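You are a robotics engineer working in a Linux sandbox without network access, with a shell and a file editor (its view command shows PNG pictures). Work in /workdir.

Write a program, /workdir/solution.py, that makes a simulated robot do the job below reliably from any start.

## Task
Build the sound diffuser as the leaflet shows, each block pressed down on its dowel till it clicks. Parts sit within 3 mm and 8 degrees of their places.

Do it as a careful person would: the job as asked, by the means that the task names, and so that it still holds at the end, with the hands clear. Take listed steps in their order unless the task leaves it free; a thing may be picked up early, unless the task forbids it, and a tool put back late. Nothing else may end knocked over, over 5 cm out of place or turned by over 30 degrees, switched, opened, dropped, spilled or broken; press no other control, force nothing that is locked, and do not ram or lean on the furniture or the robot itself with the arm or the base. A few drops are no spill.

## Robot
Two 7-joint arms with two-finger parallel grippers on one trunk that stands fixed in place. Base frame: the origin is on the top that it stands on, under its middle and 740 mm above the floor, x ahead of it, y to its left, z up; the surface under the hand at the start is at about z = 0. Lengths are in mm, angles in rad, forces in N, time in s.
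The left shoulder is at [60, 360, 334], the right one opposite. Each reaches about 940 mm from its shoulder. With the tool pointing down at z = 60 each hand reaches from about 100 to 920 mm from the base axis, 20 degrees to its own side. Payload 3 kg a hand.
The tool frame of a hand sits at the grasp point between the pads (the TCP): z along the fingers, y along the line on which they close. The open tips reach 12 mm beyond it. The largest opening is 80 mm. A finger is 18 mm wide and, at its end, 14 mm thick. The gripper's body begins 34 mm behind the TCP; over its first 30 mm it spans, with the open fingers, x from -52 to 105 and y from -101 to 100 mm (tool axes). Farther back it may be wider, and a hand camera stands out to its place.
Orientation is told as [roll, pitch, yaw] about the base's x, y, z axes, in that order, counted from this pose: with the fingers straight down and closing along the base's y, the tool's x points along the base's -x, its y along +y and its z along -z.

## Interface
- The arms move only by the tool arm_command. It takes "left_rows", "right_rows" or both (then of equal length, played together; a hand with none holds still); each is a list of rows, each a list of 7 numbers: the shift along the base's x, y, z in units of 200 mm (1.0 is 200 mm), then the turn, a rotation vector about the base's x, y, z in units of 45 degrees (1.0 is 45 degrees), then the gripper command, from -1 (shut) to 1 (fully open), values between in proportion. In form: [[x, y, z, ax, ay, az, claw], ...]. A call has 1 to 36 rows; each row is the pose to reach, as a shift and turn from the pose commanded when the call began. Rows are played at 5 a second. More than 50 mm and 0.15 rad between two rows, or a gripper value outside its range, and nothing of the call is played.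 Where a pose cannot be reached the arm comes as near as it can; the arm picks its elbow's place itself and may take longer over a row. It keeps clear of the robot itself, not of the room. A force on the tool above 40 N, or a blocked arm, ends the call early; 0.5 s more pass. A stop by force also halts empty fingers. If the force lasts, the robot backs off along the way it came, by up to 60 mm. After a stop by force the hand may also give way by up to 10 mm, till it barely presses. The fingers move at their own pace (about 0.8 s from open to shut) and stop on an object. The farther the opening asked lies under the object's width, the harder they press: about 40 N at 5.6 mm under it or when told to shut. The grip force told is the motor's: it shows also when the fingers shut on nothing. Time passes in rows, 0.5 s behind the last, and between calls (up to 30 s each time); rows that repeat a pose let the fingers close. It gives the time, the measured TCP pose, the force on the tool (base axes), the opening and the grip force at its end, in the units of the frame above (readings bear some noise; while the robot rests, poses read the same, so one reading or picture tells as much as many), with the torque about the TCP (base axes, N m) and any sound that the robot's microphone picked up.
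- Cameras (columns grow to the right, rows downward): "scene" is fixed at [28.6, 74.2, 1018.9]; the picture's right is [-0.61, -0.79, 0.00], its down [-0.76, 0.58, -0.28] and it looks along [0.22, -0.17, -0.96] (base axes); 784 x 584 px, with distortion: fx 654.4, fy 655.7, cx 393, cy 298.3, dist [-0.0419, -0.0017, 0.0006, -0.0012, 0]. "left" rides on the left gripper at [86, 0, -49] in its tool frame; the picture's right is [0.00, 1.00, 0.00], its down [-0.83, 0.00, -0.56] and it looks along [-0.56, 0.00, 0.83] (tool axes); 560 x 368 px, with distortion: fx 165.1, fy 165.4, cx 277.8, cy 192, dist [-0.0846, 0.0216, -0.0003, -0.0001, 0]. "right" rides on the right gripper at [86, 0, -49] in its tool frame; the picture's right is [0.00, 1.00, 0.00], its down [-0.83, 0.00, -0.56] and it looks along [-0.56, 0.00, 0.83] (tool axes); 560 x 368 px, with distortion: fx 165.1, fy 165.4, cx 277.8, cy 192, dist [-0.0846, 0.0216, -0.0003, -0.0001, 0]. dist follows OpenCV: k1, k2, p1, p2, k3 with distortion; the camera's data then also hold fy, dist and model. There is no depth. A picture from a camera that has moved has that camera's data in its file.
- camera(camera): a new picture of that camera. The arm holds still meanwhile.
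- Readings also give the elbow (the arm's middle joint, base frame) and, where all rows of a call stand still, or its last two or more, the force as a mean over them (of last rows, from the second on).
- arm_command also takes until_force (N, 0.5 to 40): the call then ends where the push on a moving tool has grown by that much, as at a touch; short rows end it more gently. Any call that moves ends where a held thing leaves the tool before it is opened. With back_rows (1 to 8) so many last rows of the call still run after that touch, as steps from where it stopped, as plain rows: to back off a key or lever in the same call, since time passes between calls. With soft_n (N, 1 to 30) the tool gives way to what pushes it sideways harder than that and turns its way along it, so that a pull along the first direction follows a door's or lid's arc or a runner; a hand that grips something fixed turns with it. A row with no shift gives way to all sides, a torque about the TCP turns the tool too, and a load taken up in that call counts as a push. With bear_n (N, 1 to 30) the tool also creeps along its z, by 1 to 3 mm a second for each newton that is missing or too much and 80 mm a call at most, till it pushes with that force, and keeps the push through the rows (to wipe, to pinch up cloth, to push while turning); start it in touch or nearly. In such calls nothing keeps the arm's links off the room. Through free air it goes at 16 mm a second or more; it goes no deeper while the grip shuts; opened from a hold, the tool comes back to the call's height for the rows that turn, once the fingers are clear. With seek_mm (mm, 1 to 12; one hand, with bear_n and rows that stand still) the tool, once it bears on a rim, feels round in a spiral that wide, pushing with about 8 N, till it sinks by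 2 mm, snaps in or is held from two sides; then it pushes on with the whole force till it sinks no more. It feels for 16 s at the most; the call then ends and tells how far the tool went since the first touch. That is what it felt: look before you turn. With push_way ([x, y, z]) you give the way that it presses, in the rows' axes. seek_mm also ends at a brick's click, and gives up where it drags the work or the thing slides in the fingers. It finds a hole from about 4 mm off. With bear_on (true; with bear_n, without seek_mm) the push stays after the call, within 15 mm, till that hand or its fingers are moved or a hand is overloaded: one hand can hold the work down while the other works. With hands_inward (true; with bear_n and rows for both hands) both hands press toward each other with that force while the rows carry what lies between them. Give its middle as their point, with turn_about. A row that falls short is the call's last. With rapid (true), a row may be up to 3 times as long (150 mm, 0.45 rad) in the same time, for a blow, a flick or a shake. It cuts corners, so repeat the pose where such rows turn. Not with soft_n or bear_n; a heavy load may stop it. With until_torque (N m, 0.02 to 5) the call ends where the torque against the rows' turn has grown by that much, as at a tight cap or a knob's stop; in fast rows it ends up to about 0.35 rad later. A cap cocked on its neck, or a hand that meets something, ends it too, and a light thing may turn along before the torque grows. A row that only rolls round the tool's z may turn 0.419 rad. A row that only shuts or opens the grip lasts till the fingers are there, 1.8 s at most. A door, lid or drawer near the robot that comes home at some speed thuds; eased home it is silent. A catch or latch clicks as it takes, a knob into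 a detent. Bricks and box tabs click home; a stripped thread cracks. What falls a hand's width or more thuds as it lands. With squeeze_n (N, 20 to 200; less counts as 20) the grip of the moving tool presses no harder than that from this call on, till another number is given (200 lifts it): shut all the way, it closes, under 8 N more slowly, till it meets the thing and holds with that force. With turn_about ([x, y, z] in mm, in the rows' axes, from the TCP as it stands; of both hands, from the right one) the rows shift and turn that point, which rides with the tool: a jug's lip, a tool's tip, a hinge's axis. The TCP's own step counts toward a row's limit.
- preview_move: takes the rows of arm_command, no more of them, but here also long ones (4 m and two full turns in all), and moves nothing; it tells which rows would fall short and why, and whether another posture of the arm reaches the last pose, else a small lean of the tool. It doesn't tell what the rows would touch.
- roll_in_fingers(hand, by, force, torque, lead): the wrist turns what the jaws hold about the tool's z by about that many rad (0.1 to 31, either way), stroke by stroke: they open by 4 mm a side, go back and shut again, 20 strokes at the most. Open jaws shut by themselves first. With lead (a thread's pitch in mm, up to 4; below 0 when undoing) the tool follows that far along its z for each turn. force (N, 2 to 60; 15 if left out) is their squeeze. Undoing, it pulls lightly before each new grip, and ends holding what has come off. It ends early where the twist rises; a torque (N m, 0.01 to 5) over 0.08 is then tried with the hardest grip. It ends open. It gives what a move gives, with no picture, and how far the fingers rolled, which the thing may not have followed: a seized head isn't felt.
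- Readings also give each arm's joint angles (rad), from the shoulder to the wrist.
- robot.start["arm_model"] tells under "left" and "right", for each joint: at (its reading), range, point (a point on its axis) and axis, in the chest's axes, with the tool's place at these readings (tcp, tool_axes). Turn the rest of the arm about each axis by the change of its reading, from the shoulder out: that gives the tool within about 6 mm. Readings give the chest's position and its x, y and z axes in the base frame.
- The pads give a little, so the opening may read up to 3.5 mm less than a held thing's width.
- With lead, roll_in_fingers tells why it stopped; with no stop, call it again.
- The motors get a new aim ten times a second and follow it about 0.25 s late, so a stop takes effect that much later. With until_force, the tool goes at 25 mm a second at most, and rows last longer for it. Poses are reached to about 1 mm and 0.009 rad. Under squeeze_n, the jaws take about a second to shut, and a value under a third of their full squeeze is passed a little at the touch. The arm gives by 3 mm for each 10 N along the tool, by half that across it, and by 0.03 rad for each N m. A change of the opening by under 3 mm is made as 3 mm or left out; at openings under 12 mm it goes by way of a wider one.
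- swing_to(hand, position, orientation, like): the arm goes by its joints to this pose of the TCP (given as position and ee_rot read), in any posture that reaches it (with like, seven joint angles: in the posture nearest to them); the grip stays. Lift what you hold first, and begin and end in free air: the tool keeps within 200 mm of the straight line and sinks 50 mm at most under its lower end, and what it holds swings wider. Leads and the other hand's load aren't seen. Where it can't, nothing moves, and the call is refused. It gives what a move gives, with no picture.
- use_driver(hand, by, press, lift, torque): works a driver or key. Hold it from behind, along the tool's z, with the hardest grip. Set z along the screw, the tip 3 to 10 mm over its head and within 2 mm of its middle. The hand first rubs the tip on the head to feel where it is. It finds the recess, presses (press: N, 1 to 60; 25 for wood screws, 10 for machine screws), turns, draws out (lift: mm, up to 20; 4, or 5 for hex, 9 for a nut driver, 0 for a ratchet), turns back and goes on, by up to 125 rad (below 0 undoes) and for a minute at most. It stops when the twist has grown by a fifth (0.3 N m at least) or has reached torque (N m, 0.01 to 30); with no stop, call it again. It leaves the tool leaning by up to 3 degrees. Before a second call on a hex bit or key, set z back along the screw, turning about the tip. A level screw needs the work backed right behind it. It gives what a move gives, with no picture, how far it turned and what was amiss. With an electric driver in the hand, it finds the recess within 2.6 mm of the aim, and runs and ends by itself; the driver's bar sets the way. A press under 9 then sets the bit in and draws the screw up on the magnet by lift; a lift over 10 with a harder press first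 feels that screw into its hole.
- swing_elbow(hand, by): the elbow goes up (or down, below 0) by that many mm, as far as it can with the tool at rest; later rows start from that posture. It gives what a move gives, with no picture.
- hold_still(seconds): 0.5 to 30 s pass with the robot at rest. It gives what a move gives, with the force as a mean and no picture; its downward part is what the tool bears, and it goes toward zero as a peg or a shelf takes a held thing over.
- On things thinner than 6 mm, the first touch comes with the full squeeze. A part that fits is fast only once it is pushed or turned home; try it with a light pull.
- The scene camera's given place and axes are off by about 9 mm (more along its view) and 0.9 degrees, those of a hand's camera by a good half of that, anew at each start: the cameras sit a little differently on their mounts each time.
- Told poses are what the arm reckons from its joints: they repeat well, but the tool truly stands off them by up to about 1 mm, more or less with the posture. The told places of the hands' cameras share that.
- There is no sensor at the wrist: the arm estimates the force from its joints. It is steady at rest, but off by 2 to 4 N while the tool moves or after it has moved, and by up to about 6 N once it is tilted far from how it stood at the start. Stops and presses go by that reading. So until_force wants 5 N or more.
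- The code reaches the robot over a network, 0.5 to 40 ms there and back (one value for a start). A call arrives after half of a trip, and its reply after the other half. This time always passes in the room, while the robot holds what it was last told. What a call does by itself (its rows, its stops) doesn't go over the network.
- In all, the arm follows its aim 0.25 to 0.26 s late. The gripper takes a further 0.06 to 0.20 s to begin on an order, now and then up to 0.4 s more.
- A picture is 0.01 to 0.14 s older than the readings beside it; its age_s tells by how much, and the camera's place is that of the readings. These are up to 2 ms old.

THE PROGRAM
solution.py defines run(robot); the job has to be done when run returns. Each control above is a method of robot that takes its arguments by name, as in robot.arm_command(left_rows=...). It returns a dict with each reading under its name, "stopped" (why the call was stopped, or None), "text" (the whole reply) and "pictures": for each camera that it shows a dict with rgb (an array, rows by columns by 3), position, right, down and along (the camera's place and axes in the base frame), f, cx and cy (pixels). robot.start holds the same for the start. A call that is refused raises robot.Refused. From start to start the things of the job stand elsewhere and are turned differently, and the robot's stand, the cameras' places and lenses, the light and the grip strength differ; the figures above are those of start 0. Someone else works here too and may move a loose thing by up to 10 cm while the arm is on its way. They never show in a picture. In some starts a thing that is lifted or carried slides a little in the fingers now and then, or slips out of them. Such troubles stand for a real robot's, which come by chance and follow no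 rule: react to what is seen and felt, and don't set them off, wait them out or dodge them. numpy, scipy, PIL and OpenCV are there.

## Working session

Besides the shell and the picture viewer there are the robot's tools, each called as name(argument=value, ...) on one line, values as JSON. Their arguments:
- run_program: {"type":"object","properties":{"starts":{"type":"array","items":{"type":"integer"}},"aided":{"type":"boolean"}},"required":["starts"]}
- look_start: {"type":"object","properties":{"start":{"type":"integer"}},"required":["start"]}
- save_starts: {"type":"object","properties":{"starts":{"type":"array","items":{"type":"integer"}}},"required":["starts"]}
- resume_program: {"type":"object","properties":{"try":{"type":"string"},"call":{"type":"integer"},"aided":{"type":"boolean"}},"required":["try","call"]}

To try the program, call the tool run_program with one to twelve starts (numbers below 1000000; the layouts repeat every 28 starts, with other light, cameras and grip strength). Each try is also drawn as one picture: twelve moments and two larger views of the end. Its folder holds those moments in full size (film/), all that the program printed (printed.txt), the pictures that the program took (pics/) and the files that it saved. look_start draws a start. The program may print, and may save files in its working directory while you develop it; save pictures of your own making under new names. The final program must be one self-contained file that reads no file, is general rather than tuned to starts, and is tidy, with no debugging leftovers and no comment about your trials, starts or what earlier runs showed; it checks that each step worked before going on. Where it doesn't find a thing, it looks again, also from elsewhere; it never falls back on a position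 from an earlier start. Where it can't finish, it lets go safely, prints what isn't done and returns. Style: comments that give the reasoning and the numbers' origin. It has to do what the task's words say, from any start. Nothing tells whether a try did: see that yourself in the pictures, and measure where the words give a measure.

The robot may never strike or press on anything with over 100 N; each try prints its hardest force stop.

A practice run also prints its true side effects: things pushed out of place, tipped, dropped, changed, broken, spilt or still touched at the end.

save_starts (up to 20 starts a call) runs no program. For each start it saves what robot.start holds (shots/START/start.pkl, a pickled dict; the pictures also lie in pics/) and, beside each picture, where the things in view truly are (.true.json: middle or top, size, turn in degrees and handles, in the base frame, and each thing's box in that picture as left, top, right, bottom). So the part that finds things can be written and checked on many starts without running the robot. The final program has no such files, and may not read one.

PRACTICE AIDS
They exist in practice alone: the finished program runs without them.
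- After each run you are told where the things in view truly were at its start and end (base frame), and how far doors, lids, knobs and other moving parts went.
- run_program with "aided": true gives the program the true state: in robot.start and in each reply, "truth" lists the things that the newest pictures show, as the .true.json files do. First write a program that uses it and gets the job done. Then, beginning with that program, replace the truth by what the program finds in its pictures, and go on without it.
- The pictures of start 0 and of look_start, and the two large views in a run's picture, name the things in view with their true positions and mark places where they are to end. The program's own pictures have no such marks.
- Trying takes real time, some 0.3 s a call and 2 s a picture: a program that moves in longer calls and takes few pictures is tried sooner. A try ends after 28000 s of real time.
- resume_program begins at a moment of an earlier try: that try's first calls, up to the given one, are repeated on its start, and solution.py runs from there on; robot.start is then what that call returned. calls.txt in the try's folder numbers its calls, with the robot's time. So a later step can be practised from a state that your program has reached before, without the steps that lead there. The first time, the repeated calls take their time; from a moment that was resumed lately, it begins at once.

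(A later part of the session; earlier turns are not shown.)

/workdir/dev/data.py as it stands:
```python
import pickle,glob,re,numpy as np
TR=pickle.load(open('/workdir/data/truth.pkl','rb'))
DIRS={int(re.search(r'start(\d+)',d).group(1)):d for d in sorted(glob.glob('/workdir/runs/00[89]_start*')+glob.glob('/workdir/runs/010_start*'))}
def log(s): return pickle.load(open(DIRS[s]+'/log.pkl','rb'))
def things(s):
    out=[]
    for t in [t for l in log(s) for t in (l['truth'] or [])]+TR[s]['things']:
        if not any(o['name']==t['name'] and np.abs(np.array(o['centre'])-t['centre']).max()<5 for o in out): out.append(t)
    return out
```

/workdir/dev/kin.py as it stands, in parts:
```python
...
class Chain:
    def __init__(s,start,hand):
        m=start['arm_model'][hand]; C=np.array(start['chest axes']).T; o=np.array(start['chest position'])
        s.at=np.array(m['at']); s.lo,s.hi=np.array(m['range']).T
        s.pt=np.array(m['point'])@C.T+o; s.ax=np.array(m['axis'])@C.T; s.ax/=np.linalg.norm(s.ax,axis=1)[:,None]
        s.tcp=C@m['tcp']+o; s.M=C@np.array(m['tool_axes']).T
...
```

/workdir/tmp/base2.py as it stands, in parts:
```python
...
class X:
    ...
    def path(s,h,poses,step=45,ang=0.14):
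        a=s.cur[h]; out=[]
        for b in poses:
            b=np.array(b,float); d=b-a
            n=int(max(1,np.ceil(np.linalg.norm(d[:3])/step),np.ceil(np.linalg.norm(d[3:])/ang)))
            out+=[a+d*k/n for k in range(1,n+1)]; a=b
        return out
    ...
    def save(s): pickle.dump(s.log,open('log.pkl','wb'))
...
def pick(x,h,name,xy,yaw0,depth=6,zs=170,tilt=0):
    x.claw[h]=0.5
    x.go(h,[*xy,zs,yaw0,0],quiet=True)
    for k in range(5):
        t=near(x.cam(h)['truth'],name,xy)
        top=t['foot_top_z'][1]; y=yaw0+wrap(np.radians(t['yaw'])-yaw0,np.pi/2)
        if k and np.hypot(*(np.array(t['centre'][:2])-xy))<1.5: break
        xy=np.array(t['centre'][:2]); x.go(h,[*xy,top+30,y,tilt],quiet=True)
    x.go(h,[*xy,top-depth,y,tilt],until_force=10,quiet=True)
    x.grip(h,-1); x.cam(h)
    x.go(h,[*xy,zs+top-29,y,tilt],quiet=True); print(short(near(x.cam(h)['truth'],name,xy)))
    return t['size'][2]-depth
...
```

View /workdir/tmp/a.png

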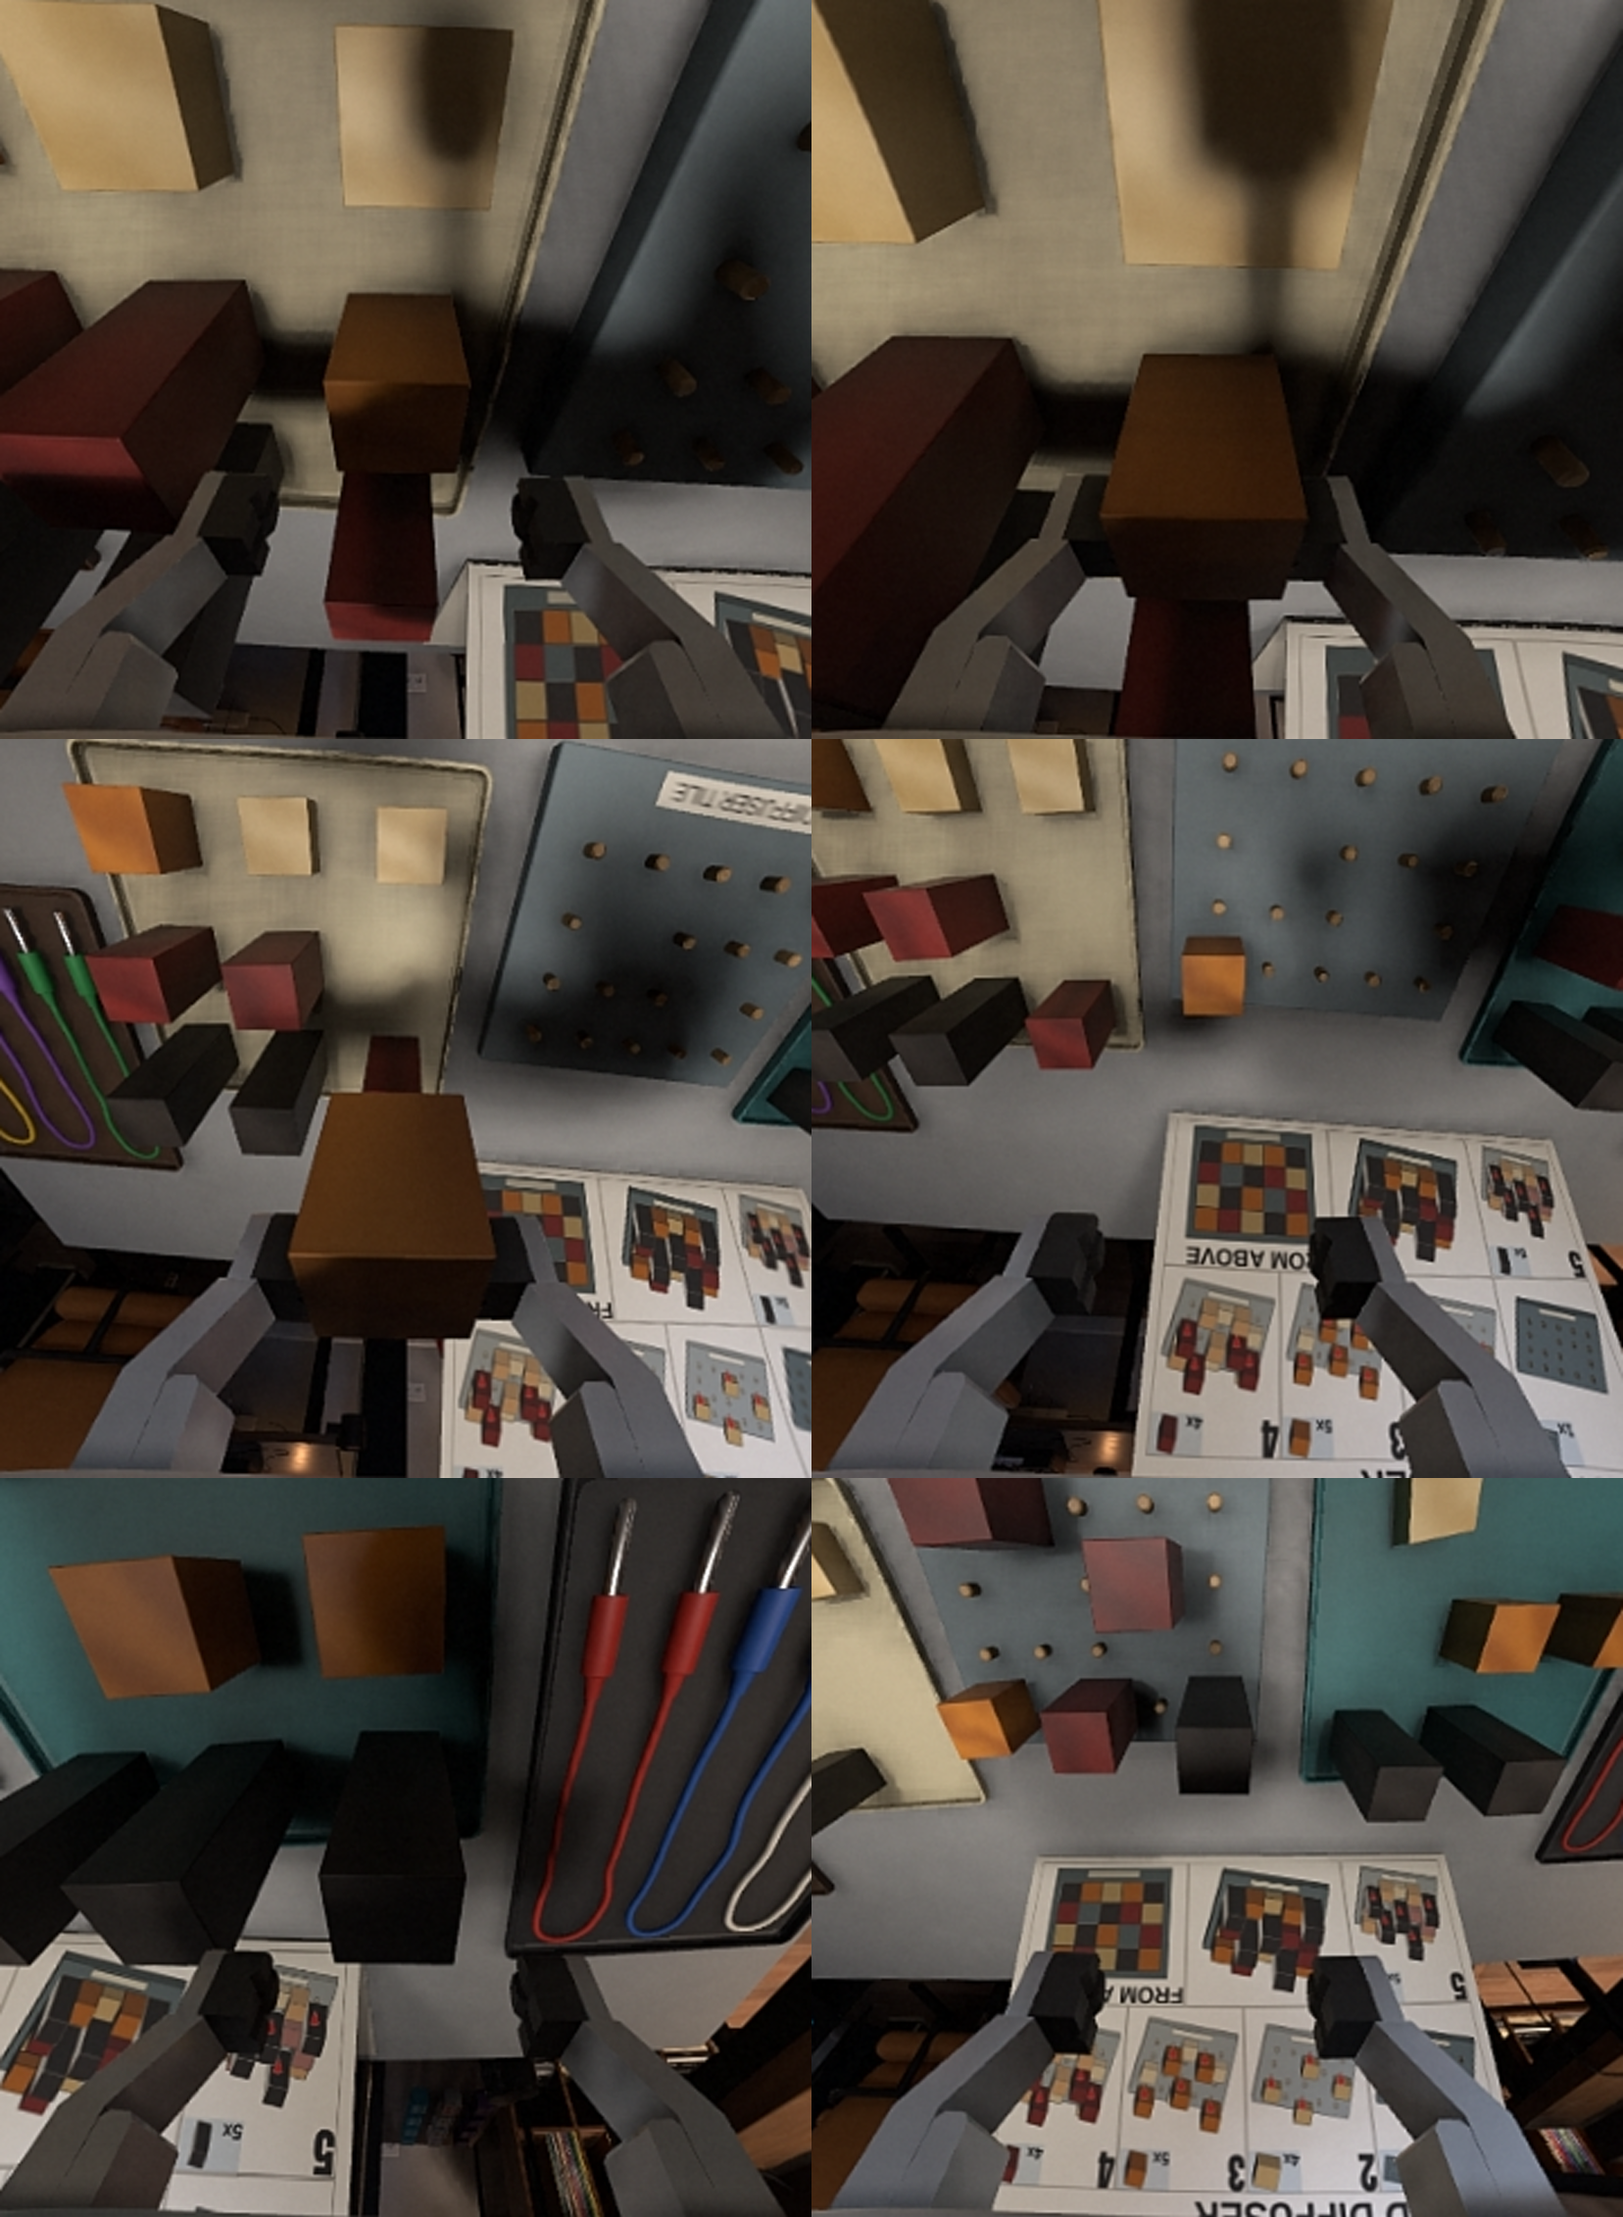

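```bash
cd /workdir; cat > dev/p1.py <<'E'
import cv2
import numpy as np
from scipy.spatial.transform import Rotation

DOWN = np.diag([-1.0, 1.0, -1.0])
SIDE, PITCH, BOARD_TOP, DOWEL_TOP = 38.0, 39.0, 20.0, 33.0
def wrap(angle, period=2 * np.pi):
    return (angle + period / 2) % period - period / 2
def turn(yaw, pitch=0.0):
    return Rotation.from_euler('ZY', np.stack(np.broadcast_arrays(yaw, pitch), -1)).as_matrix()
def unit(v):
    return v / (np.linalg.norm(v, axis=-1, keepdims=True) + 1e-12)
def lookup(image, uv):
    shape = uv.shape[:-1]
    flat = uv.reshape(-1, 2).astype(np.float32)
    if not len(flat): return np.zeros(shape + image.shape[2:], np.float32)
    padded = np.resize(flat, (-(-len(flat) // 1024), 1024, 2)) if len(flat) > 1024 else flat[None]
    values = cv2.remap(image, padded, None, cv2.INTER_LINEAR, borderMode=cv2.BORDER_REPLICATE)
    return values.reshape((-1,) + image.shape[2:])[:len(flat)].reshape(shape + image.shape[2:])

class Box:
    def __init__(self, centre, size, axes=np.eye(3)):
        self.centre, self.half, self.axes = np.array(centre, float), np.array(size, float) / 2, np.array(axes, float)
    def carried(self, origin, axes):
        return Box(origin + axes @ self.centre, 2 * self.half, axes @ self.axes)
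    def hides(self, eye, points, grow=-0.3):
        start, ray = (eye - self.centre) @ self.axes, (points - eye) @ self.axes + 1e-9
        a, b = (-self.half - grow - start) / ray, (self.half + grow - start) / ray
        enter, leave = np.minimum(a, b).max(-1), np.maximum(a, b).min(-1)
        return (enter < leave) & (enter < 1) & (leave > 0)
    def edges(self, step=4.0):
        points, ways = [], []
        for k in range(3):
            count = max(2, int(2 * self.half[k] / step))
            if self.half[k] < 1: continue
            along = np.linspace(-1, 1, count + 2)[1:-1]
            for a, b in ((1, 1), (1, -1), (-1, 1), (-1, -1)):
                local = np.roll(np.c_[along, np.full(count, a), np.full(count, b)], k, 1)
                points.append(self.centre + (local * self.half) @ self.axes.T)
                ways.append(np.tile(self.axes[:, k], (count, 1)))
        return np.vstack(points), np.vstack(ways)

def hand_boxes(opening):
    boxes = [Box([0, 0, -70], [46, 204, 72])]
    for s in (1, -1):
        boxes += [Box([0, s * (opening / 2 + 8), 0], [20, 16, 25]), Box([0, s * (opening / 2 + 15), -23], [22, 26, 24])]
    return boxes

class View:
    def __init__(self, picture, mount, opening):
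        self.rgb = cv2.GaussianBlur(picture['rgb'].astype(np.float32), (0, 0), 0.6)
        self.told_axes = np.array([picture['right'], picture['down'], picture['along']], float).T
        self.told_eye = np.array(picture['position'], float)
        self.focus = np.array([picture['f'], picture['fy']]); self.middle = np.array([picture['cx'], picture['cy']])
        self.dist = picture['dist']; self.mount = mount
        cam = np.array([[0,1,0],[-0.829,0,-0.559],[-0.559,0,0.829]]).T
        tool = self.told_axes @ cam.T
        self.hand = [b.carried(self.told_eye - tool @ [86, 0, -49], tool) for b in hand_boxes(opening)]
    @property
    def eye(self):
        return self.told_eye + self.told_axes @ self.mount[:3]
    def project(self, points):
        local = (points - self.eye) @ (self.told_axes @ cv2.Rodrigues(self.mount[3:])[0])
        depth = np.maximum(local[..., 2], 1e-3)
        x, y = np.clip(local[..., 0] / depth, -9, 9), np.clip(local[..., 1] / depth, -9, 9)
        k1, k2, p1, p2, k3 = self.dist
        r2 = x * x + y * y
        gain = 1 + r2 * (k1 + r2 * (k2 + r2 * k3))
        bent = np.stack([x * gain + 2 * p1 * x * y + p2 * (r2 + 2 * x * x), y * gain + p1 * (r2 + 2 * y * y) + 2 * p2 * x * y], -1)
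        return bent * self.focus + self.middle
    def sees(self, points, boxes=()):
        uv = self.project(points); eye = self.eye
        seen = ((uv > 3) & (uv < np.array(self.rgb.shape[1::-1]) - 4)).all(-1)
        for b in self.hand: seen &= ~b.hides(eye, points, 1.5)
        for b in boxes: seen &= ~b.hides(eye, points)
        return seen

def grid(x0, x1, y0, y1, z, step):
    x, y = np.meshgrid(np.arange(x0, x1, step), np.arange(y0, y1, step), indexing='ij')
    return np.stack([x, y, np.full_like(x, z)], -1).astype(float)

CELLS = np.array([[7 + (1.5 - a) * PITCH, (2 - b) * PITCH, DOWEL_TOP] for a in range(4) for b in range(5)])
def dots(view):
    warm = np.log((view.rgb[..., 0] + 8) / (view.rgb[..., 2] + 8))
    return warm
def find_board(view):
    step = 2.0
    plane = grid(0, 560, -450, 450, DOWEL_TOP - 2, step)
    warm = lookup(dots(view), view.project(plane))
    ring = np.zeros((15, 15), np.uint8); cv2.circle(ring, (7, 7), 7, 1)
    soft = cv2.GaussianBlur(warm, (0, 0), 1.0)
    dot = np.clip((soft - cv2.dilate(soft, ring)) / 0.12, 0, 1) * view.sees(plane)
    dot = cv2.GaussianBlur(cv2.dilate(dot.astype(np.float32), np.ones((3, 3))), (0, 0), 1.0)
    best = (0,)
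    m = 52; pad = np.pad(dot, m)
    for yaw in np.radians(np.arange(-90, 90, 2)):
        offs = np.round(((CELLS - [7, 0, 0]) @ turn(yaw).T)[:, :2] / step).astype(int) + m
        score = sum(pad[i:i + dot.shape[0], j:j + dot.shape[1]] for i, j in offs)
        k = np.unravel_index(score.argmax(), score.shape)
        if score[k] > best[0]: best = (score[k], plane[k][:2] - turn(yaw)[:2, 0] * 7, yaw)
    return best
E
cat > dev/t1.py <<'E'
import sys,time; sys.path.insert(0,'/workdir/dev')
from data import *; from p1 import *
for s in range(0,28,2):
    L=log(s); b=[t for t in things(s) if 'board' in t['name']][0]
    out=''
    for i in (2,5,6,7,10,13,14,15):
        t=time.time(); r=find_board(View(L[i]['pic'],np.zeros(6),80))
        out+=' %4.1f(%3.0f %3.0f %2.0f)'%(r[0],*(r[1]-b['centre'][:2]),np.degrees(r[2])-b['yaw']-90)
    print(s,out,round(time.time()-t,2))
E
python3 dev/t1.py
```

```text
0  17.9( -5   5  0) 17.5( -5  -7  0) 17.5(  5  -7  0) 17.4( -5   5 -2) 17.9( -5   1  0) 18.0(  1   5  0) 18.0(  5   3  0) 17.9( -5   1  0) 0.18
2  17.9( -4   3  0) 18.0(  0  -3  0) 17.9(  4  -3  0) 18.0( -2   3  0) 18.0( -2   3  0) 18.0(  0   5  0) 18.0(  4   3  0) 17.9( -2   1  0) 0.19
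4  17.9(  0  -2  1) 17.9(  2   0 -1) 17.9(  2   2 -1) 17.9(  0   0 -1) 17.8(  2  -2  1) 17.9( -2  -0  1) 17.9(  0   2 -1) 17.9(  0  -2  1) 0.17
6  17.9(  3  -6  0) 18.0(  7   2  0) 18.0(  1   6  0) 18.0(  3  -6  0) 17.9( -7  -0  0) 17.9(  3   6  0) 18.0(  7  -0  0) 18.0( -5  -0  0) 0.18
8  17.9(  2  -1  0) 18.0(  0  -1  0) 18.0(  0  -1  0) 17.9(  2  -1  0) 17.4(  4   3  0) 16.8(  4  -1  0) 17.2(  0  -5  0) 17.1(  4   3  0) 0.16
10  17.4(  1   5 -1) 16.6( -3   1 -1) 16.6( -3  -3 -1) 17.1(  3   5 -1) 17.8(  7  -5  1) 17.5( -3  -5 -1) 17.5( -5   1 -1) 17.7(  7  -5  1) 0.14
12  17.4( -5   3  1) 16.0( -1  -5  1) 15.8(  5  -1  1) 15.5( -3   1  1) 17.5( -5  -5  1) 18.0( -3   5  1) 18.0(  3   5  1) 18.0( -5  -3  1) 0.16
14  17.9(  8  -6  1) 17.6(  4   4 -1) 17.8( -2   4  1) 17.7(  2  -4  1) 17.9( -6   0  1) 18.0(  2   6  1) 18.0(  6   0  1) 18.0( -6   0  1) 0.19
16  17.7(  2   6  0) 17.4( -2   0  0) 17.5(  0  -2  0) 17.4(  2   4  0) 17.9( -6  -4  0) 18.0( -2   6  0) 18.0(  4   4  0) 18.0( -6  -2  0) 0.16
18  18.0(-10   1  0) 18.0(  0 -11  0) 18.0( 10  -5  0) 18.0(-10   1  0) 17.6(  4  -3  0) 16.1( -4  -5  0) 16.3( -6  -1  0) 16.9(  6  -3  0) 0.15
20  18.0(  1 -12  1) 18.0(  9  -1 -1) 18.0(  5   9 -1) 18.0( -1  -9 -1) 17.9(  3  -1 -1) 17.9( -3  -3 -1) 17.8( -3   0  1) 17.9(  5  -2  1) 0.14
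22  17.9(  2  -4  0) 18.0(  6  -0  0) 17.9(  4   4  0) 18.0(  0  -4  0) 17.8(  4  -0  0) 17.8(  2   2  0) 17.7(  0  -2  0) 17.7(  2   4 -2) 0.15
24  18.0( -3   6  1) 18.0( -3  -4  1) 18.0(  3  -6  1) 18.0( -5   4  1) 17.9( -3   6 -1) 17.9(  7   2 -1) 17.9(  5  -6 -1) 17.9( -3   4  1) 0.14
26  16.7(  2   4 -1) 14.5(  0  -0 -1) 14.4(  0   2 -1) 15.0(  4   2 -1) 17.7(  0  -2  1) 17.8(  2  -0 -1) 17.8(  2  -0  1) 17.8( -2   2 -1) 0.14
```

```bash
cd /workdir; cat >> dev/p1.py <<'E'

def trace(view, points, ways, reach):
    uv = view.project(points)
    along = unit(view.project(points + ways) - uv)
    across = along[:, ::-1] * [1, -1]
    steps = np.arange(-reach - 1, reach + 1.01, 0.5)
    line = uv[:, None] + across[:, None] * steps[:, None]
    profile = sum(lookup(view.rgb, line + k * along[:, None]) for k in (-1, 0, 1)) / 3
    slope = np.linalg.norm(profile[:, 2:] - profile[:, :-2], axis=-1)
    before, here, after = slope[:, :-2], slope[:, 1:-1], slope[:, 2:]
    contrast = here / (profile[:, 2:-2].mean(-1) + 25)
    strength = contrast ** 2 / (contrast ** 2 + 0.08 ** 2) * ((here >= before) & (here > after))
    rows, k = np.arange(len(uv)), (strength * np.exp(-(steps[2:-2] / reach) ** 2)).argmax(1)
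    a, b, c = before[rows, k], here[rows, k], after[rows, k]
    offset = steps[2:-2][k] + 0.5 * np.clip(0.5 * (c - a) / (2 * b - a - c + 1e-6), -0.5, 0.5)
    return across, (uv * across).sum(1) + offset, strength[rows, k]

def fit(views, model, start, spread, reaches=(4, 3, 2, 1.5), debug=None):
    start, spread = np.array(start, float), np.array(spread, float)
    x = np.zeros(len(start))
    for reach in reaches:
        points, ways, boxes = model(start + x * spread)
        picks = [v.sees(points, boxes) for v in views]
        found = [trace(v, points[k], ways[k], reach) for v, k in zip(views, picks)]
        strength = np.concatenate([f[2] for f in found])
        def misses(x):
            points = model(start + x * spread)[0]
            return np.concatenate([(v.project(points[k]) * f[0]).sum(1) - f[1] for v, k, f in zip(views, picks, found)])
        miss = misses(x)
        slopes = np.stack([(misses(x + d) - miss) / 1e-3 for d in 1e-3 * np.eye(len(x))], 1)
        step = np.zeros(len(x))
        for scale in reach * np.array([0.8, 0.5, 0.35, 0.25, 0.25]):
            weight = strength / (1 + ((miss + slopes @ step) / scale) ** 2) ** 2
            normal = slopes.T * weight @ slopes + np.eye(len(x))
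            step = np.linalg.solve(normal, -slopes.T * weight @ miss - x)
        x += step
    miss = misses(x)
    agree = strength * np.exp(-0.5 * (miss / 0.6) ** 2)
    if debug is not None: debug.update(miss=miss, picks=picks, strength=strength, found=found)
    return start + x * spread, agree.mean() if len(agree) else 0, np.sqrt(np.diag(np.linalg.inv(normal))) * spread
E
cat > dev/t2.py <<'E'
import sys,time; sys.path.insert(0,'/workdir/dev')
from data import *; from p1 import *
np.set_printoptions(precision=2,suppress=True,linewidth=170)
GAPS=(6,13); D=np.delete(CELLS,GAPS,0)
def rect(c,sx,sy,z,nx,ny):
    a=np.linspace(-1,1,nx+2)[1:-1]; b=np.linspace(-1,1,ny+2)[1:-1]
    P=np.vstack([np.c_[a,np.full(nx,s)] for s in (1,-1)]+[np.c_[np.full(ny,s),b] for s in (1,-1)])*[sx/2,sy/2]+c
    return np.c_[P,np.full(len(P),z)],np.vstack([np.tile([1,0,0],(2*nx,1)),np.tile([0,1,0],(2*ny,1))])
ang=np.arange(8)*np.pi/4; RAD=np.c_[np.cos(ang),np.sin(ang),0*ang]
def run(s,k):
    L=log(s); b=[t for t in things(s) if 'board' in t['name']][0]
    mount=np.zeros(6); V=[View(L[8*k+i]['pic'],mount,80) for i in (2,3,4,5,6,7)]
    # coarse
    F=[find_board(v) for v in V[-3:]]
    A=np.vstack([np.c_[np.eye(2),-v.told_axes[:2]] for v in V[-3:]]); y=np.concatenate([f[1] for f in F])
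    sol=np.linalg.solve(A.T@A+np.diag([0,0,.02,.02,.02]),A.T@y); mount[:3]=sol[2:]
    def model(p):
        mount[:]=p[:6]; R=turn(p[8]); g=p[9:]
        a,aw=rect([0,0],g[0],g[1],g[2],30,30); l,lw=rect([g[3],g[8]],g[4],g[5],g[2]+0.3,3,20)
        d=((D+[g[6]-7,g[9],0])[:,None]+RAD*g[7]).reshape(-1,3); dw=np.tile(RAD[:,[1,0,2]]*[-1,1,0],(18,1))
        return np.vstack([a,l,d])@R.T+[p[6],p[7],0],np.vstack([aw,lw,dw])@R.T,[]
    p=np.r_[mount,sol[:2],np.mean([f[2] for f in F]),195,220,20,-86,15.5,103,7,4,0,0]
    sp=np.r_[5,5,5,.01,.01,.01,5,5,.03,[1e-3]*10]
    p,q,sd=fit(V,model,p,sp,(4,4,3,2))
    sp[9:]=[1,1,2,1,1,1,1,1,1,1]; dbg={}
    p,q,sd=fit(V,model,p,sp,(2,2,1.5),dbg)
    print(s,k,p[:3],np.degrees(p[3:6]),p[6:8]-b['centre'][:2],round(np.degrees(p[8])-b['yaw']-90,2),p[9:],round(q,2))
    return p,V,model
if __name__=='__main__':
  P=np.array([run(s,k)[0] for s in range(0,28,2) for k in (0,1)]); print(np.median(P[:,9:],0),P[:,9:].std(0))
E
time python3 dev/t2.py
```

```text
0 0 [-7.1   8.   -4.39] [ 0.19  0.46 -0.2 ] [ 0.1  -0.38] -0.42 [194.86 219.69  20.78 -85.3   15.41 102.52   7.37   2.99  -0.53   0.26] 0.61
0 1 [2.22 0.3  7.37] [-0.53 -0.43 -0.38] [0.69 0.55] -0.48 [195.1  219.81  20.25 -85.59  15.26 101.88   7.18   2.89  -0.04  -0.05] 0.63
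2 0 [0.22 1.1  0.79] [-0.47 -0.35 -0.14] [0.81 0.84] 0.32 [195.3  220.    19.98 -85.61  15.67 102.09   7.18   2.99   0.1    0.  ] 0.54
2 1 [2.24 3.03 0.72] [-0.05 -0.4  -0.42] [0.41 1.62] 0.55 [194.98 219.34  20.94 -85.49  15.43 101.74   7.15   2.99   0.04  -0.19] 0.62
4 0 [ 2.07  0.37 -1.12] [-0.09  0.09 -0.25] [-0.03  1.17] 0.24 [195.23 218.33  20.6  -85.52  15.37 102.15   7.25   3.01  -0.25  -0.47] 0.67
4 1 [ 1.08 -0.47  2.77] [ 0.09  0.15 -0.12] [0.58 0.04] 0.17 [195.26 219.14  19.87 -85.66  15.83 102.13   7.06   3.16  -0.27  -0.26] 0.54
6 0 [ 3.44 -1.64 -1.35] [-0.06  0.55 -0.04] [0.86 0.39] -0.3 [195.12 218.2   21.   -85.37  15.59 102.1    7.28   2.98  -0.25  -0.47] 0.62
6 1 [-1.51  0.87  1.28] [-1.01 -0.05  0.23] [ 0.46 -0.43] -0.32 [194.96 219.21  20.02 -85.78  16.23 102.03   7.12   3.01  -0.28  -0.25] 0.52
8 0 [-0.63 -0.31 -0.07] [ 0.17 -0.01  0.32] [ 0.55 -1.46] 0.4 [195.24 219.68  20.57 -85.5   15.51 102.     7.21   3.01   0.21   0.35] 0.64
8 1 [ -4.52   1.58 -11.57] [ 0.3   0.27 -0.14] [ 0.03 -0.95] 0.44 [195.44 219.76  20.29 -85.49  15.64 102.14   7.2    2.88  -0.01   0.19] 0.61
10 0 [ -5.48   0.96 -11.15] [-0.06  0.43 -0.74] [ 0.16 -0.33] -0.26 [195.23 219.39  20.22 -85.42  15.56 102.34   7.23   3.02   0.26   0.45] 0.62
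10 1 [ 1.08 -3.33 -8.97] [0.15 0.75 0.34] [ 0.41 -0.16] -0.31 [195.31 219.42  20.61 -85.53  15.47 102.08   7.12   2.9    0.11   0.31] 0.63
12 0 [  0.06   7.29 -11.03] [ 0.09 -0.41  0.41] [ 0.17 -0.55] 0.49 [195.09 219.11  20.28 -85.43  15.41 102.12   7.18   2.89   0.1    0.44] 0.65
12 1 [0.58 2.94 4.67] [-0.2   0.43  0.74] [-0.19 -0.58] 0.62 [195.24 220.05  20.14 -85.66  15.53 101.89   7.1    3.07   0.11   0.21] 0.56
14 0 [ 2.53 -0.52  7.86] [ 1.26  0.39 -0.25] [ 0.01 -0.28] 0.29 [195.07 219.53  20.48 -85.36  15.79 102.15   7.27   3.09   0.     0.37] 0.55
14 1 [-1.55  2.91  5.61] [-0.25  0.04  0.01] [ 0.15 -0.27] 0.32 [195.33 219.79  20.25 -85.65  15.54 101.91   7.15   2.99   0.16   0.2 ] 0.59
16 0 [-2.06  4.53 -7.74] [ 0.61 -0.07 -0.69] [0.71 0.09] 0.22 [195.55 219.06  20.04 -85.49  15.7  102.39   7.27   2.97   0.12   0.56] 0.62
16 1 [-0.59  3.38  4.97] [-0.25  0.59 -0.22] [-0.46  0.12] 0.17 [195.16 219.19  20.27 -85.57  15.37 102.06   7.09   2.89  -0.     0.29] 0.6
18 0 [1.05 7.85 5.21] [-0.36 -0.53  0.39] [ 0.46 -0.45] -0.17 [195.01 219.36  20.35 -85.49  15.44 102.22   7.29   3.02   0.13   0.49] 0.63
18 1 [  0.95  -3.15 -15.29] [-0.27  0.5   0.11] [-0.74 -1.05] -0.11 [195.31 219.67  20.43 -85.59  16.   101.92   7.08   3.01   0.13   0.4 ] 0.57
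20 0 [5.68 2.69 0.15] [0.4  0.92 0.15] [0.31 0.09] 0.1 [194.77 219.17  20.84 -85.3   15.41 102.15   7.27   2.95  -0.13   0.23] 0.63
20 1 [ 1.31 -3.37 -3.88] [-0.06  0.27 -0.03] [-0.02 -0.23] 0.16 [195.17 219.37  20.43 -85.55  15.51 102.09   7.14   2.97  -0.12   0.22] 0.59
22 0 [ 5.02 -0.03  2.32] [ 0.    0.02 -0.36] [0.39 0.3 ] -0.34 [194.85 219.23  20.2  -85.45  15.47 102.3    7.16   2.98  -0.13  -0.34] 0.62
22 1 [-1.64  4.18 -4.91] [ 0.87 -0.03 -0.43] [-0.41  1.08] -0.49 [195.24 219.84  20.08 -85.46  15.89 102.44   7.28   3.09  -0.3   -0.36] 0.54
24 0 [-3.1   1.88  5.53] [-0.17 -0.41  0.22] [0.46 0.7 ] 0.52 [194.77 218.35  20.67 -85.42  15.32 102.02   7.27   2.99  -0.31  -0.43] 0.62
24 1 [-4.93  2.01  1.12] [-0.13 -0.12 -0.35] [ 0.07 -0.19] 0.29 [195.4  219.24  19.84 -85.56  15.35 101.89   7.24   2.89  -0.45  -0.63] 0.64
26 0 [ -0.57   0.83 -16.22] [-0.22  0.04 -0.39] [0.6 0.8] -0.02 [195.35 218.14  20.39 -85.42  15.96 101.96   7.23   3.04  -0.39  -0.42] 0.55
26 1 [-4.21 -2.19  8.19] [-0.02  0.69  0.52] [0.01 0.1 ] -0.16 [195.25 218.94  20.23 -85.54  15.44 102.07   7.12   2.91  -0.33  -0.34] 0.6
[195.23 219.35  20.29 -85.49  15.51 102.09   7.19   2.99  -0.02   0.2 ] [0.19 0.51 0.3  0.11 0.23 0.18 0.08 0.07 0.22 0.36]
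real	0m20.265s
user	0m19.232s
sys	0m1.262s
```

```bash
cd /workdir; cat >> dev/p1.py <<'E'

RADIAL = np.array([[np.cos(a), np.sin(a), 0] for a in np.arange(8) * np.pi / 4])
GAPS = (6, 13)
def board_outline():
    slab, label = Box([0, 0, BOARD_TOP], [195, 220, 0]).edges(7), Box([-85.5, 0, BOARD_TOP + 0.3], [15.5, 102, 0]).edges(5)
    rims = (np.delete(CELLS, GAPS, 0)[:, None] + 3 * RADIAL).reshape(-1, 3)
    return np.vstack([slab[0], label[0], rims]), np.vstack([slab[1], label[1], np.tile(RADIAL[:, [1, 0, 2]] * [-1, 1, 0], (18, 1))])
def calibrate(views, close):
    mount = views[0].mount
    F = [find_board(v) for v in close]
    A = np.vstack([np.c_[np.eye(2), -v.told_axes[:2]] for v in close]); y = np.concatenate([f[1] for f in F])
    sol = np.linalg.solve(A.T @ A + np.diag([0, 0, .02, .02, .02]), A.T @ y)
    P, W = board_outline()
    def model(p):
        mount[:] = p[:6]; R = turn(p[8])
        return P @ R.T + [p[6], p[7], 0], W @ R.T, []
    p = np.r_[sol[2:], 0, 0, 0, sol[:2], np.mean([f[2] for f in F])]
    p, q, sd = fit(views, model, p, np.r_[7, 7, 7, .01, .01, .01, 5, 5, .03], (4, 4, 3, 2, 2, 1.5))
    mount[:] = p[:6]
    return p[6:], q, sd
E
sed -i 's/for a, b in ((1, 1), (1, -1), (-1, 1), (-1, -1)):/for a, b in {(a * (self.half[(k + 1) % 3] > 0), b * (self.half[(k + 2) % 3] > 0)) for a in (1, -1) for b in (1, -1)}:/' dev/p1.py
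cat >> dev/data.py <<'E'
KIND={'pale':25,'hone':50,'red ':75,'dark':100}
def true_blocks(s):
    T=[t for t in things(s) if 'block' in t['name']]
    return T
E
cat > dev/t3.py <<'E'
import sys,time; sys.path.insert(0,'/workdir/dev')
from data import *; from p1 import *
np.set_printoptions(precision=2,suppress=True,linewidth=170)
CAL={}
for s in range(28):
  L=log(s)
  for k in (0,1):
    mount=np.zeros(6); V=[View(L[8*k+i]['pic'],mount,80) for i in range(8)]
    b,q,sd=calibrate(V[2:],V[5:]); CAL[s,k]=(mount.copy(),b)
pickle.dump(CAL,open('/workdir/data/cal.pkl','wb'))
print(sd)
print([t for t in things(0) if t['tilt']])
E
python3 dev/t3.py
cat > dev/t4.py <<'E'
import sys,time; sys.path.insert(0,'/workdir/dev')
from data import *; from p1 import *
np.set_printoptions(precision=2,suppress=True,linewidth=170)
CAL=pickle.load(open('/workdir/data/cal.pkl','rb'))
P,W=board_outline(); n1=len(Box([0,0,20],[195,220,0]).edges(7)[0]); n2=len(P)-144
E={}; C=[]
for s in range(28):
  L=log(s); T=true_blocks(s)
  B=[Box(t['centre'][:2]+[np.mean(t['foot_top_z'])],t['size'],turn(np.radians(t['yaw']),np.radians(t['tilt']))) for t in T]
  for k in (0,1):
    mount,b=CAL[s,k]; V=[View(L[8*k+i]['pic'],mount,80) for i in range(8)]
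    for i in (2,5,6,7):
      for nm,sl in (('all',slice(None)),('slab',slice(0,n1)),('label',slice(n1,n2)),('dow',slice(n2,None))):
        p,q,sd=fit([V[i]],lambda p:(P[sl]@turn(p[2]).T+[p[0],p[1],0],W[sl]@turn(p[2]).T,[]),b,[3,3,.03],(2,2,1.5))
        E.setdefault((nm,i),[]).append((p-b)*[1,1,57.3])
    for t,bx in zip(T,B):
      if t['tilt']: continue
      top=bx.centre+grid(-12,13,-12,13,bx.half[2],6).reshape(-1,3)@bx.axes.T
      for i,v in enumerate(V):
        ok=v.sees(top,B)
        if ok.all() and np.hypot(*(bx.centre-v.eye)[:2])<300:
          brd=np.array([[a*39-32,c*39+19,20] for a in range(3) for c in range(-2,2)])@turn(b[2]).T+[*b[:2],0]
          white=np.median(lookup(V[2].rgb,V[2].project(brd)),0)
          C.append((t['size'][2],s,k,i,*lookup(v.rgb,v.project(top)).mean(0),*white))
for k,e in E.items(): print(k,np.mean(e,0),np.std(e,0))
C=np.array(C); np.save('/workdir/data/col.npy',C)
for h in (25,50,75,100):
  c=C[C[:,0]==h]; rgb=c[:,4:7]
  print(h,len(c),'rgb',np.percentile(rgb,[2,50,98],axis=0).round().tolist())
  for nm,f in (('raw',rgb+3),('wb',(rgb+3)/c[:,7:10])):
    a=np.log(f[:,0]/f[:,1]); d=np.log(f[:,1]/f[:,2]); print('   ',nm,np.percentile(a,[1,10,50,90,99]),np.percentile(d,[1,10,50,90,99]))
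w=C[:,7:10]; print(np.percentile(np.log(w[:,0]/w[:,1]),[1,50,99]),np.percentile(np.log(w[:,1]/w[:,2]),[1,50,99]),np.percentile(w[:,1],[1,50,99]))
E
time python3 dev/t4.py
```

```text
[0.42 0.4  0.21 0.   0.   0.   0.11 0.12 0.  ]
[{'name': 'honey wooden block', 'centre': [130.0, 98.0, 19.0], 'size': [38.0, 38.0, 50.0], 'yaw': -147.0, 'tilt': 90, 'foot_top_z': [0.0, 38.0]}]
('all', 2) [ 0.04 -0.2  -0.02] [0.17 0.23 0.07]
('slab', 2) [ 0.24  0.05 -0.05] [0.89 1.04 0.22]
('label', 2) [ 0.02 -0.1  -0.01] [0.19 0.21 0.11]
('dow', 2) [ 0.04 -0.23 -0.01] [0.21 0.22 0.08]
('all', 5) [ 0.01  0.03 -0.03] [0.09 0.15 0.06]
('slab', 5) [ 0.09 -0.01 -0.05] [0.15 0.44 0.1 ]
('label', 5) [-0.11 -0.08 -0.09] [0.11 0.66 0.07]
('dow', 5) [ 0.18  0.08 -0.03] [0.16 0.16 0.09]
('all', 6) [-0.1  -0.05  0.  ] [0.07 0.15 0.06]
('slab', 6) [-0.05 -0.13  0.03] [0.11 0.49 0.08]
('label', 6) [-0.35 -0.03 -0.1 ] [0.15 0.21 0.1 ]
('dow', 6) [ 0.08  0.02 -0.04] [0.1  0.19 0.08]
('all', 7) [0.   0.11 0.04] [0.04 0.12 0.04]
('slab', 7) [-0.2   0.15  0.05] [0.17 0.33 0.09]
('label', 7) [ 0.04 -0.07  0.06] [0.06 0.18 0.06]
('dow', 7) [ 0.16  0.12 -0.03] [0.13 0.13 0.08]Traceback (most recent call last):
  File "/workdir/dev/t4.py", line 29, in <module>
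    print(h,len(c),'rgb',np.percentile(rgb,[2,50,98],axis=0).round().tolist())
                         ~~~~~~~~~~~~~^^^^^^^^^^^^^^^^^^^^^^
    return _quantile_unchecked(
        a, q, axis, out, overwrite_input, method, keepdims, weights)
    return _ureduce(a,
                    func=_quantile_ureduce_func,
    ...<5 lines>...
                    overwrite_input=overwrite_input,
                    method=method)
    r = func(a, **kwargs)
    result = _quantile(arr,
                       quantiles=q,
    ...<2 lines>...
                       out=out,
                       weights=wgt)
    slices_having_nans = np.isnan(arr[-1, ...])
                                  ~~~^^^^^^^^^
IndexError: index -1 is out of bounds for axis 0 with size 0

real	0m10.646s
user	0m10.450s
sys	0m0.376s
```

```bash
cd /workdir; sed -i 's/np.full_like(x, z)/np.full(x.shape, z)/' dev/p1.py; sed -i 's/for i in (2,5,6,7):/for i in ():/' dev/t4.py; time python3 dev/t4.py; python3 - <<'E'
import numpy as np,cv2
C=np.load('/workdir/data/col.npy')
im=np.full((500,1400,3),255,np.uint8)
for h,col in ((25,(0,200,200)),(50,(0,120,255)),(75,(0,0,200)),(100,(0,0,0))):
    c=C[C[:,0]==h]; f=(c[:,4:7]+3)
    for o,g in ((0,f),(700,f/c[:,7:10]*[0.86,1,1.04])):
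        for a,d in zip(np.log(g[:,0]/g[:,1]),np.log(g[:,1]/g[:,2])): cv2.circle(im,(int(o+100+a*400),int(420-d*280)),1,col,-1)
for o in (0,700):
    for v in np.arange(0,1.5,0.25): cv2.line(im,(int(o+100+v*400),0),(int(o+100+v*400),500),(200,200,200)); cv2.line(im,(0,int(420-v*280)),(1400,int(420-v*280)),(200,200,200))
cv2.imwrite('/workdir/tmp/a.png',im)
E
```

```text
25 815 rgb [[87.0, 67.0, 43.0], [189.0, 156.0, 106.0], [250.0, 208.0, 152.0]]
    raw [0.08 0.15 0.19 0.25 0.34] [0.27 0.31 0.37 0.43 0.48]
    wb [0.18 0.22 0.24 0.27 0.34] [0.28 0.31 0.36 0.39 0.45]
50 743 rgb [[91.0, 53.0, 22.0], [169.0, 101.0, 47.0], [230.0, 145.0, 86.0]]
    raw [0.37 0.42 0.5  0.57 0.65] [0.36 0.46 0.73 0.92 1.02]
    wb [0.44 0.47 0.55 0.6  0.66] [0.37 0.46 0.72 0.9  0.99]
75 760 rgb [[44.0, 16.0, 13.0], [112.0, 48.0, 43.0], [158.0, 85.0, 81.0]]
    raw [0.42 0.52 0.8  0.97 1.1 ] [0.03 0.07 0.11 0.17 0.22]
    wb [0.49 0.56 0.85 1.01 1.11] [0.06 0.07 0.1  0.13 0.19]
100 386 rgb [[10.0, 6.0, 4.0], [55.0, 48.0, 43.0], [88.0, 79.0, 73.0]]
    raw [0.02 0.07 0.12 0.2  0.39] [0.03 0.06 0.1  0.16 0.25]
    wb [0.12 0.13 0.17 0.2  0.42] [0.05 0.06 0.09 0.11 0.22]
[-0.15 -0.04  0.09] [-0.06  0.01  0.09] [ 78.02 105.52 179.13]
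real	0m5.555s
user	0m5.334s
sys	0m0.408s
```

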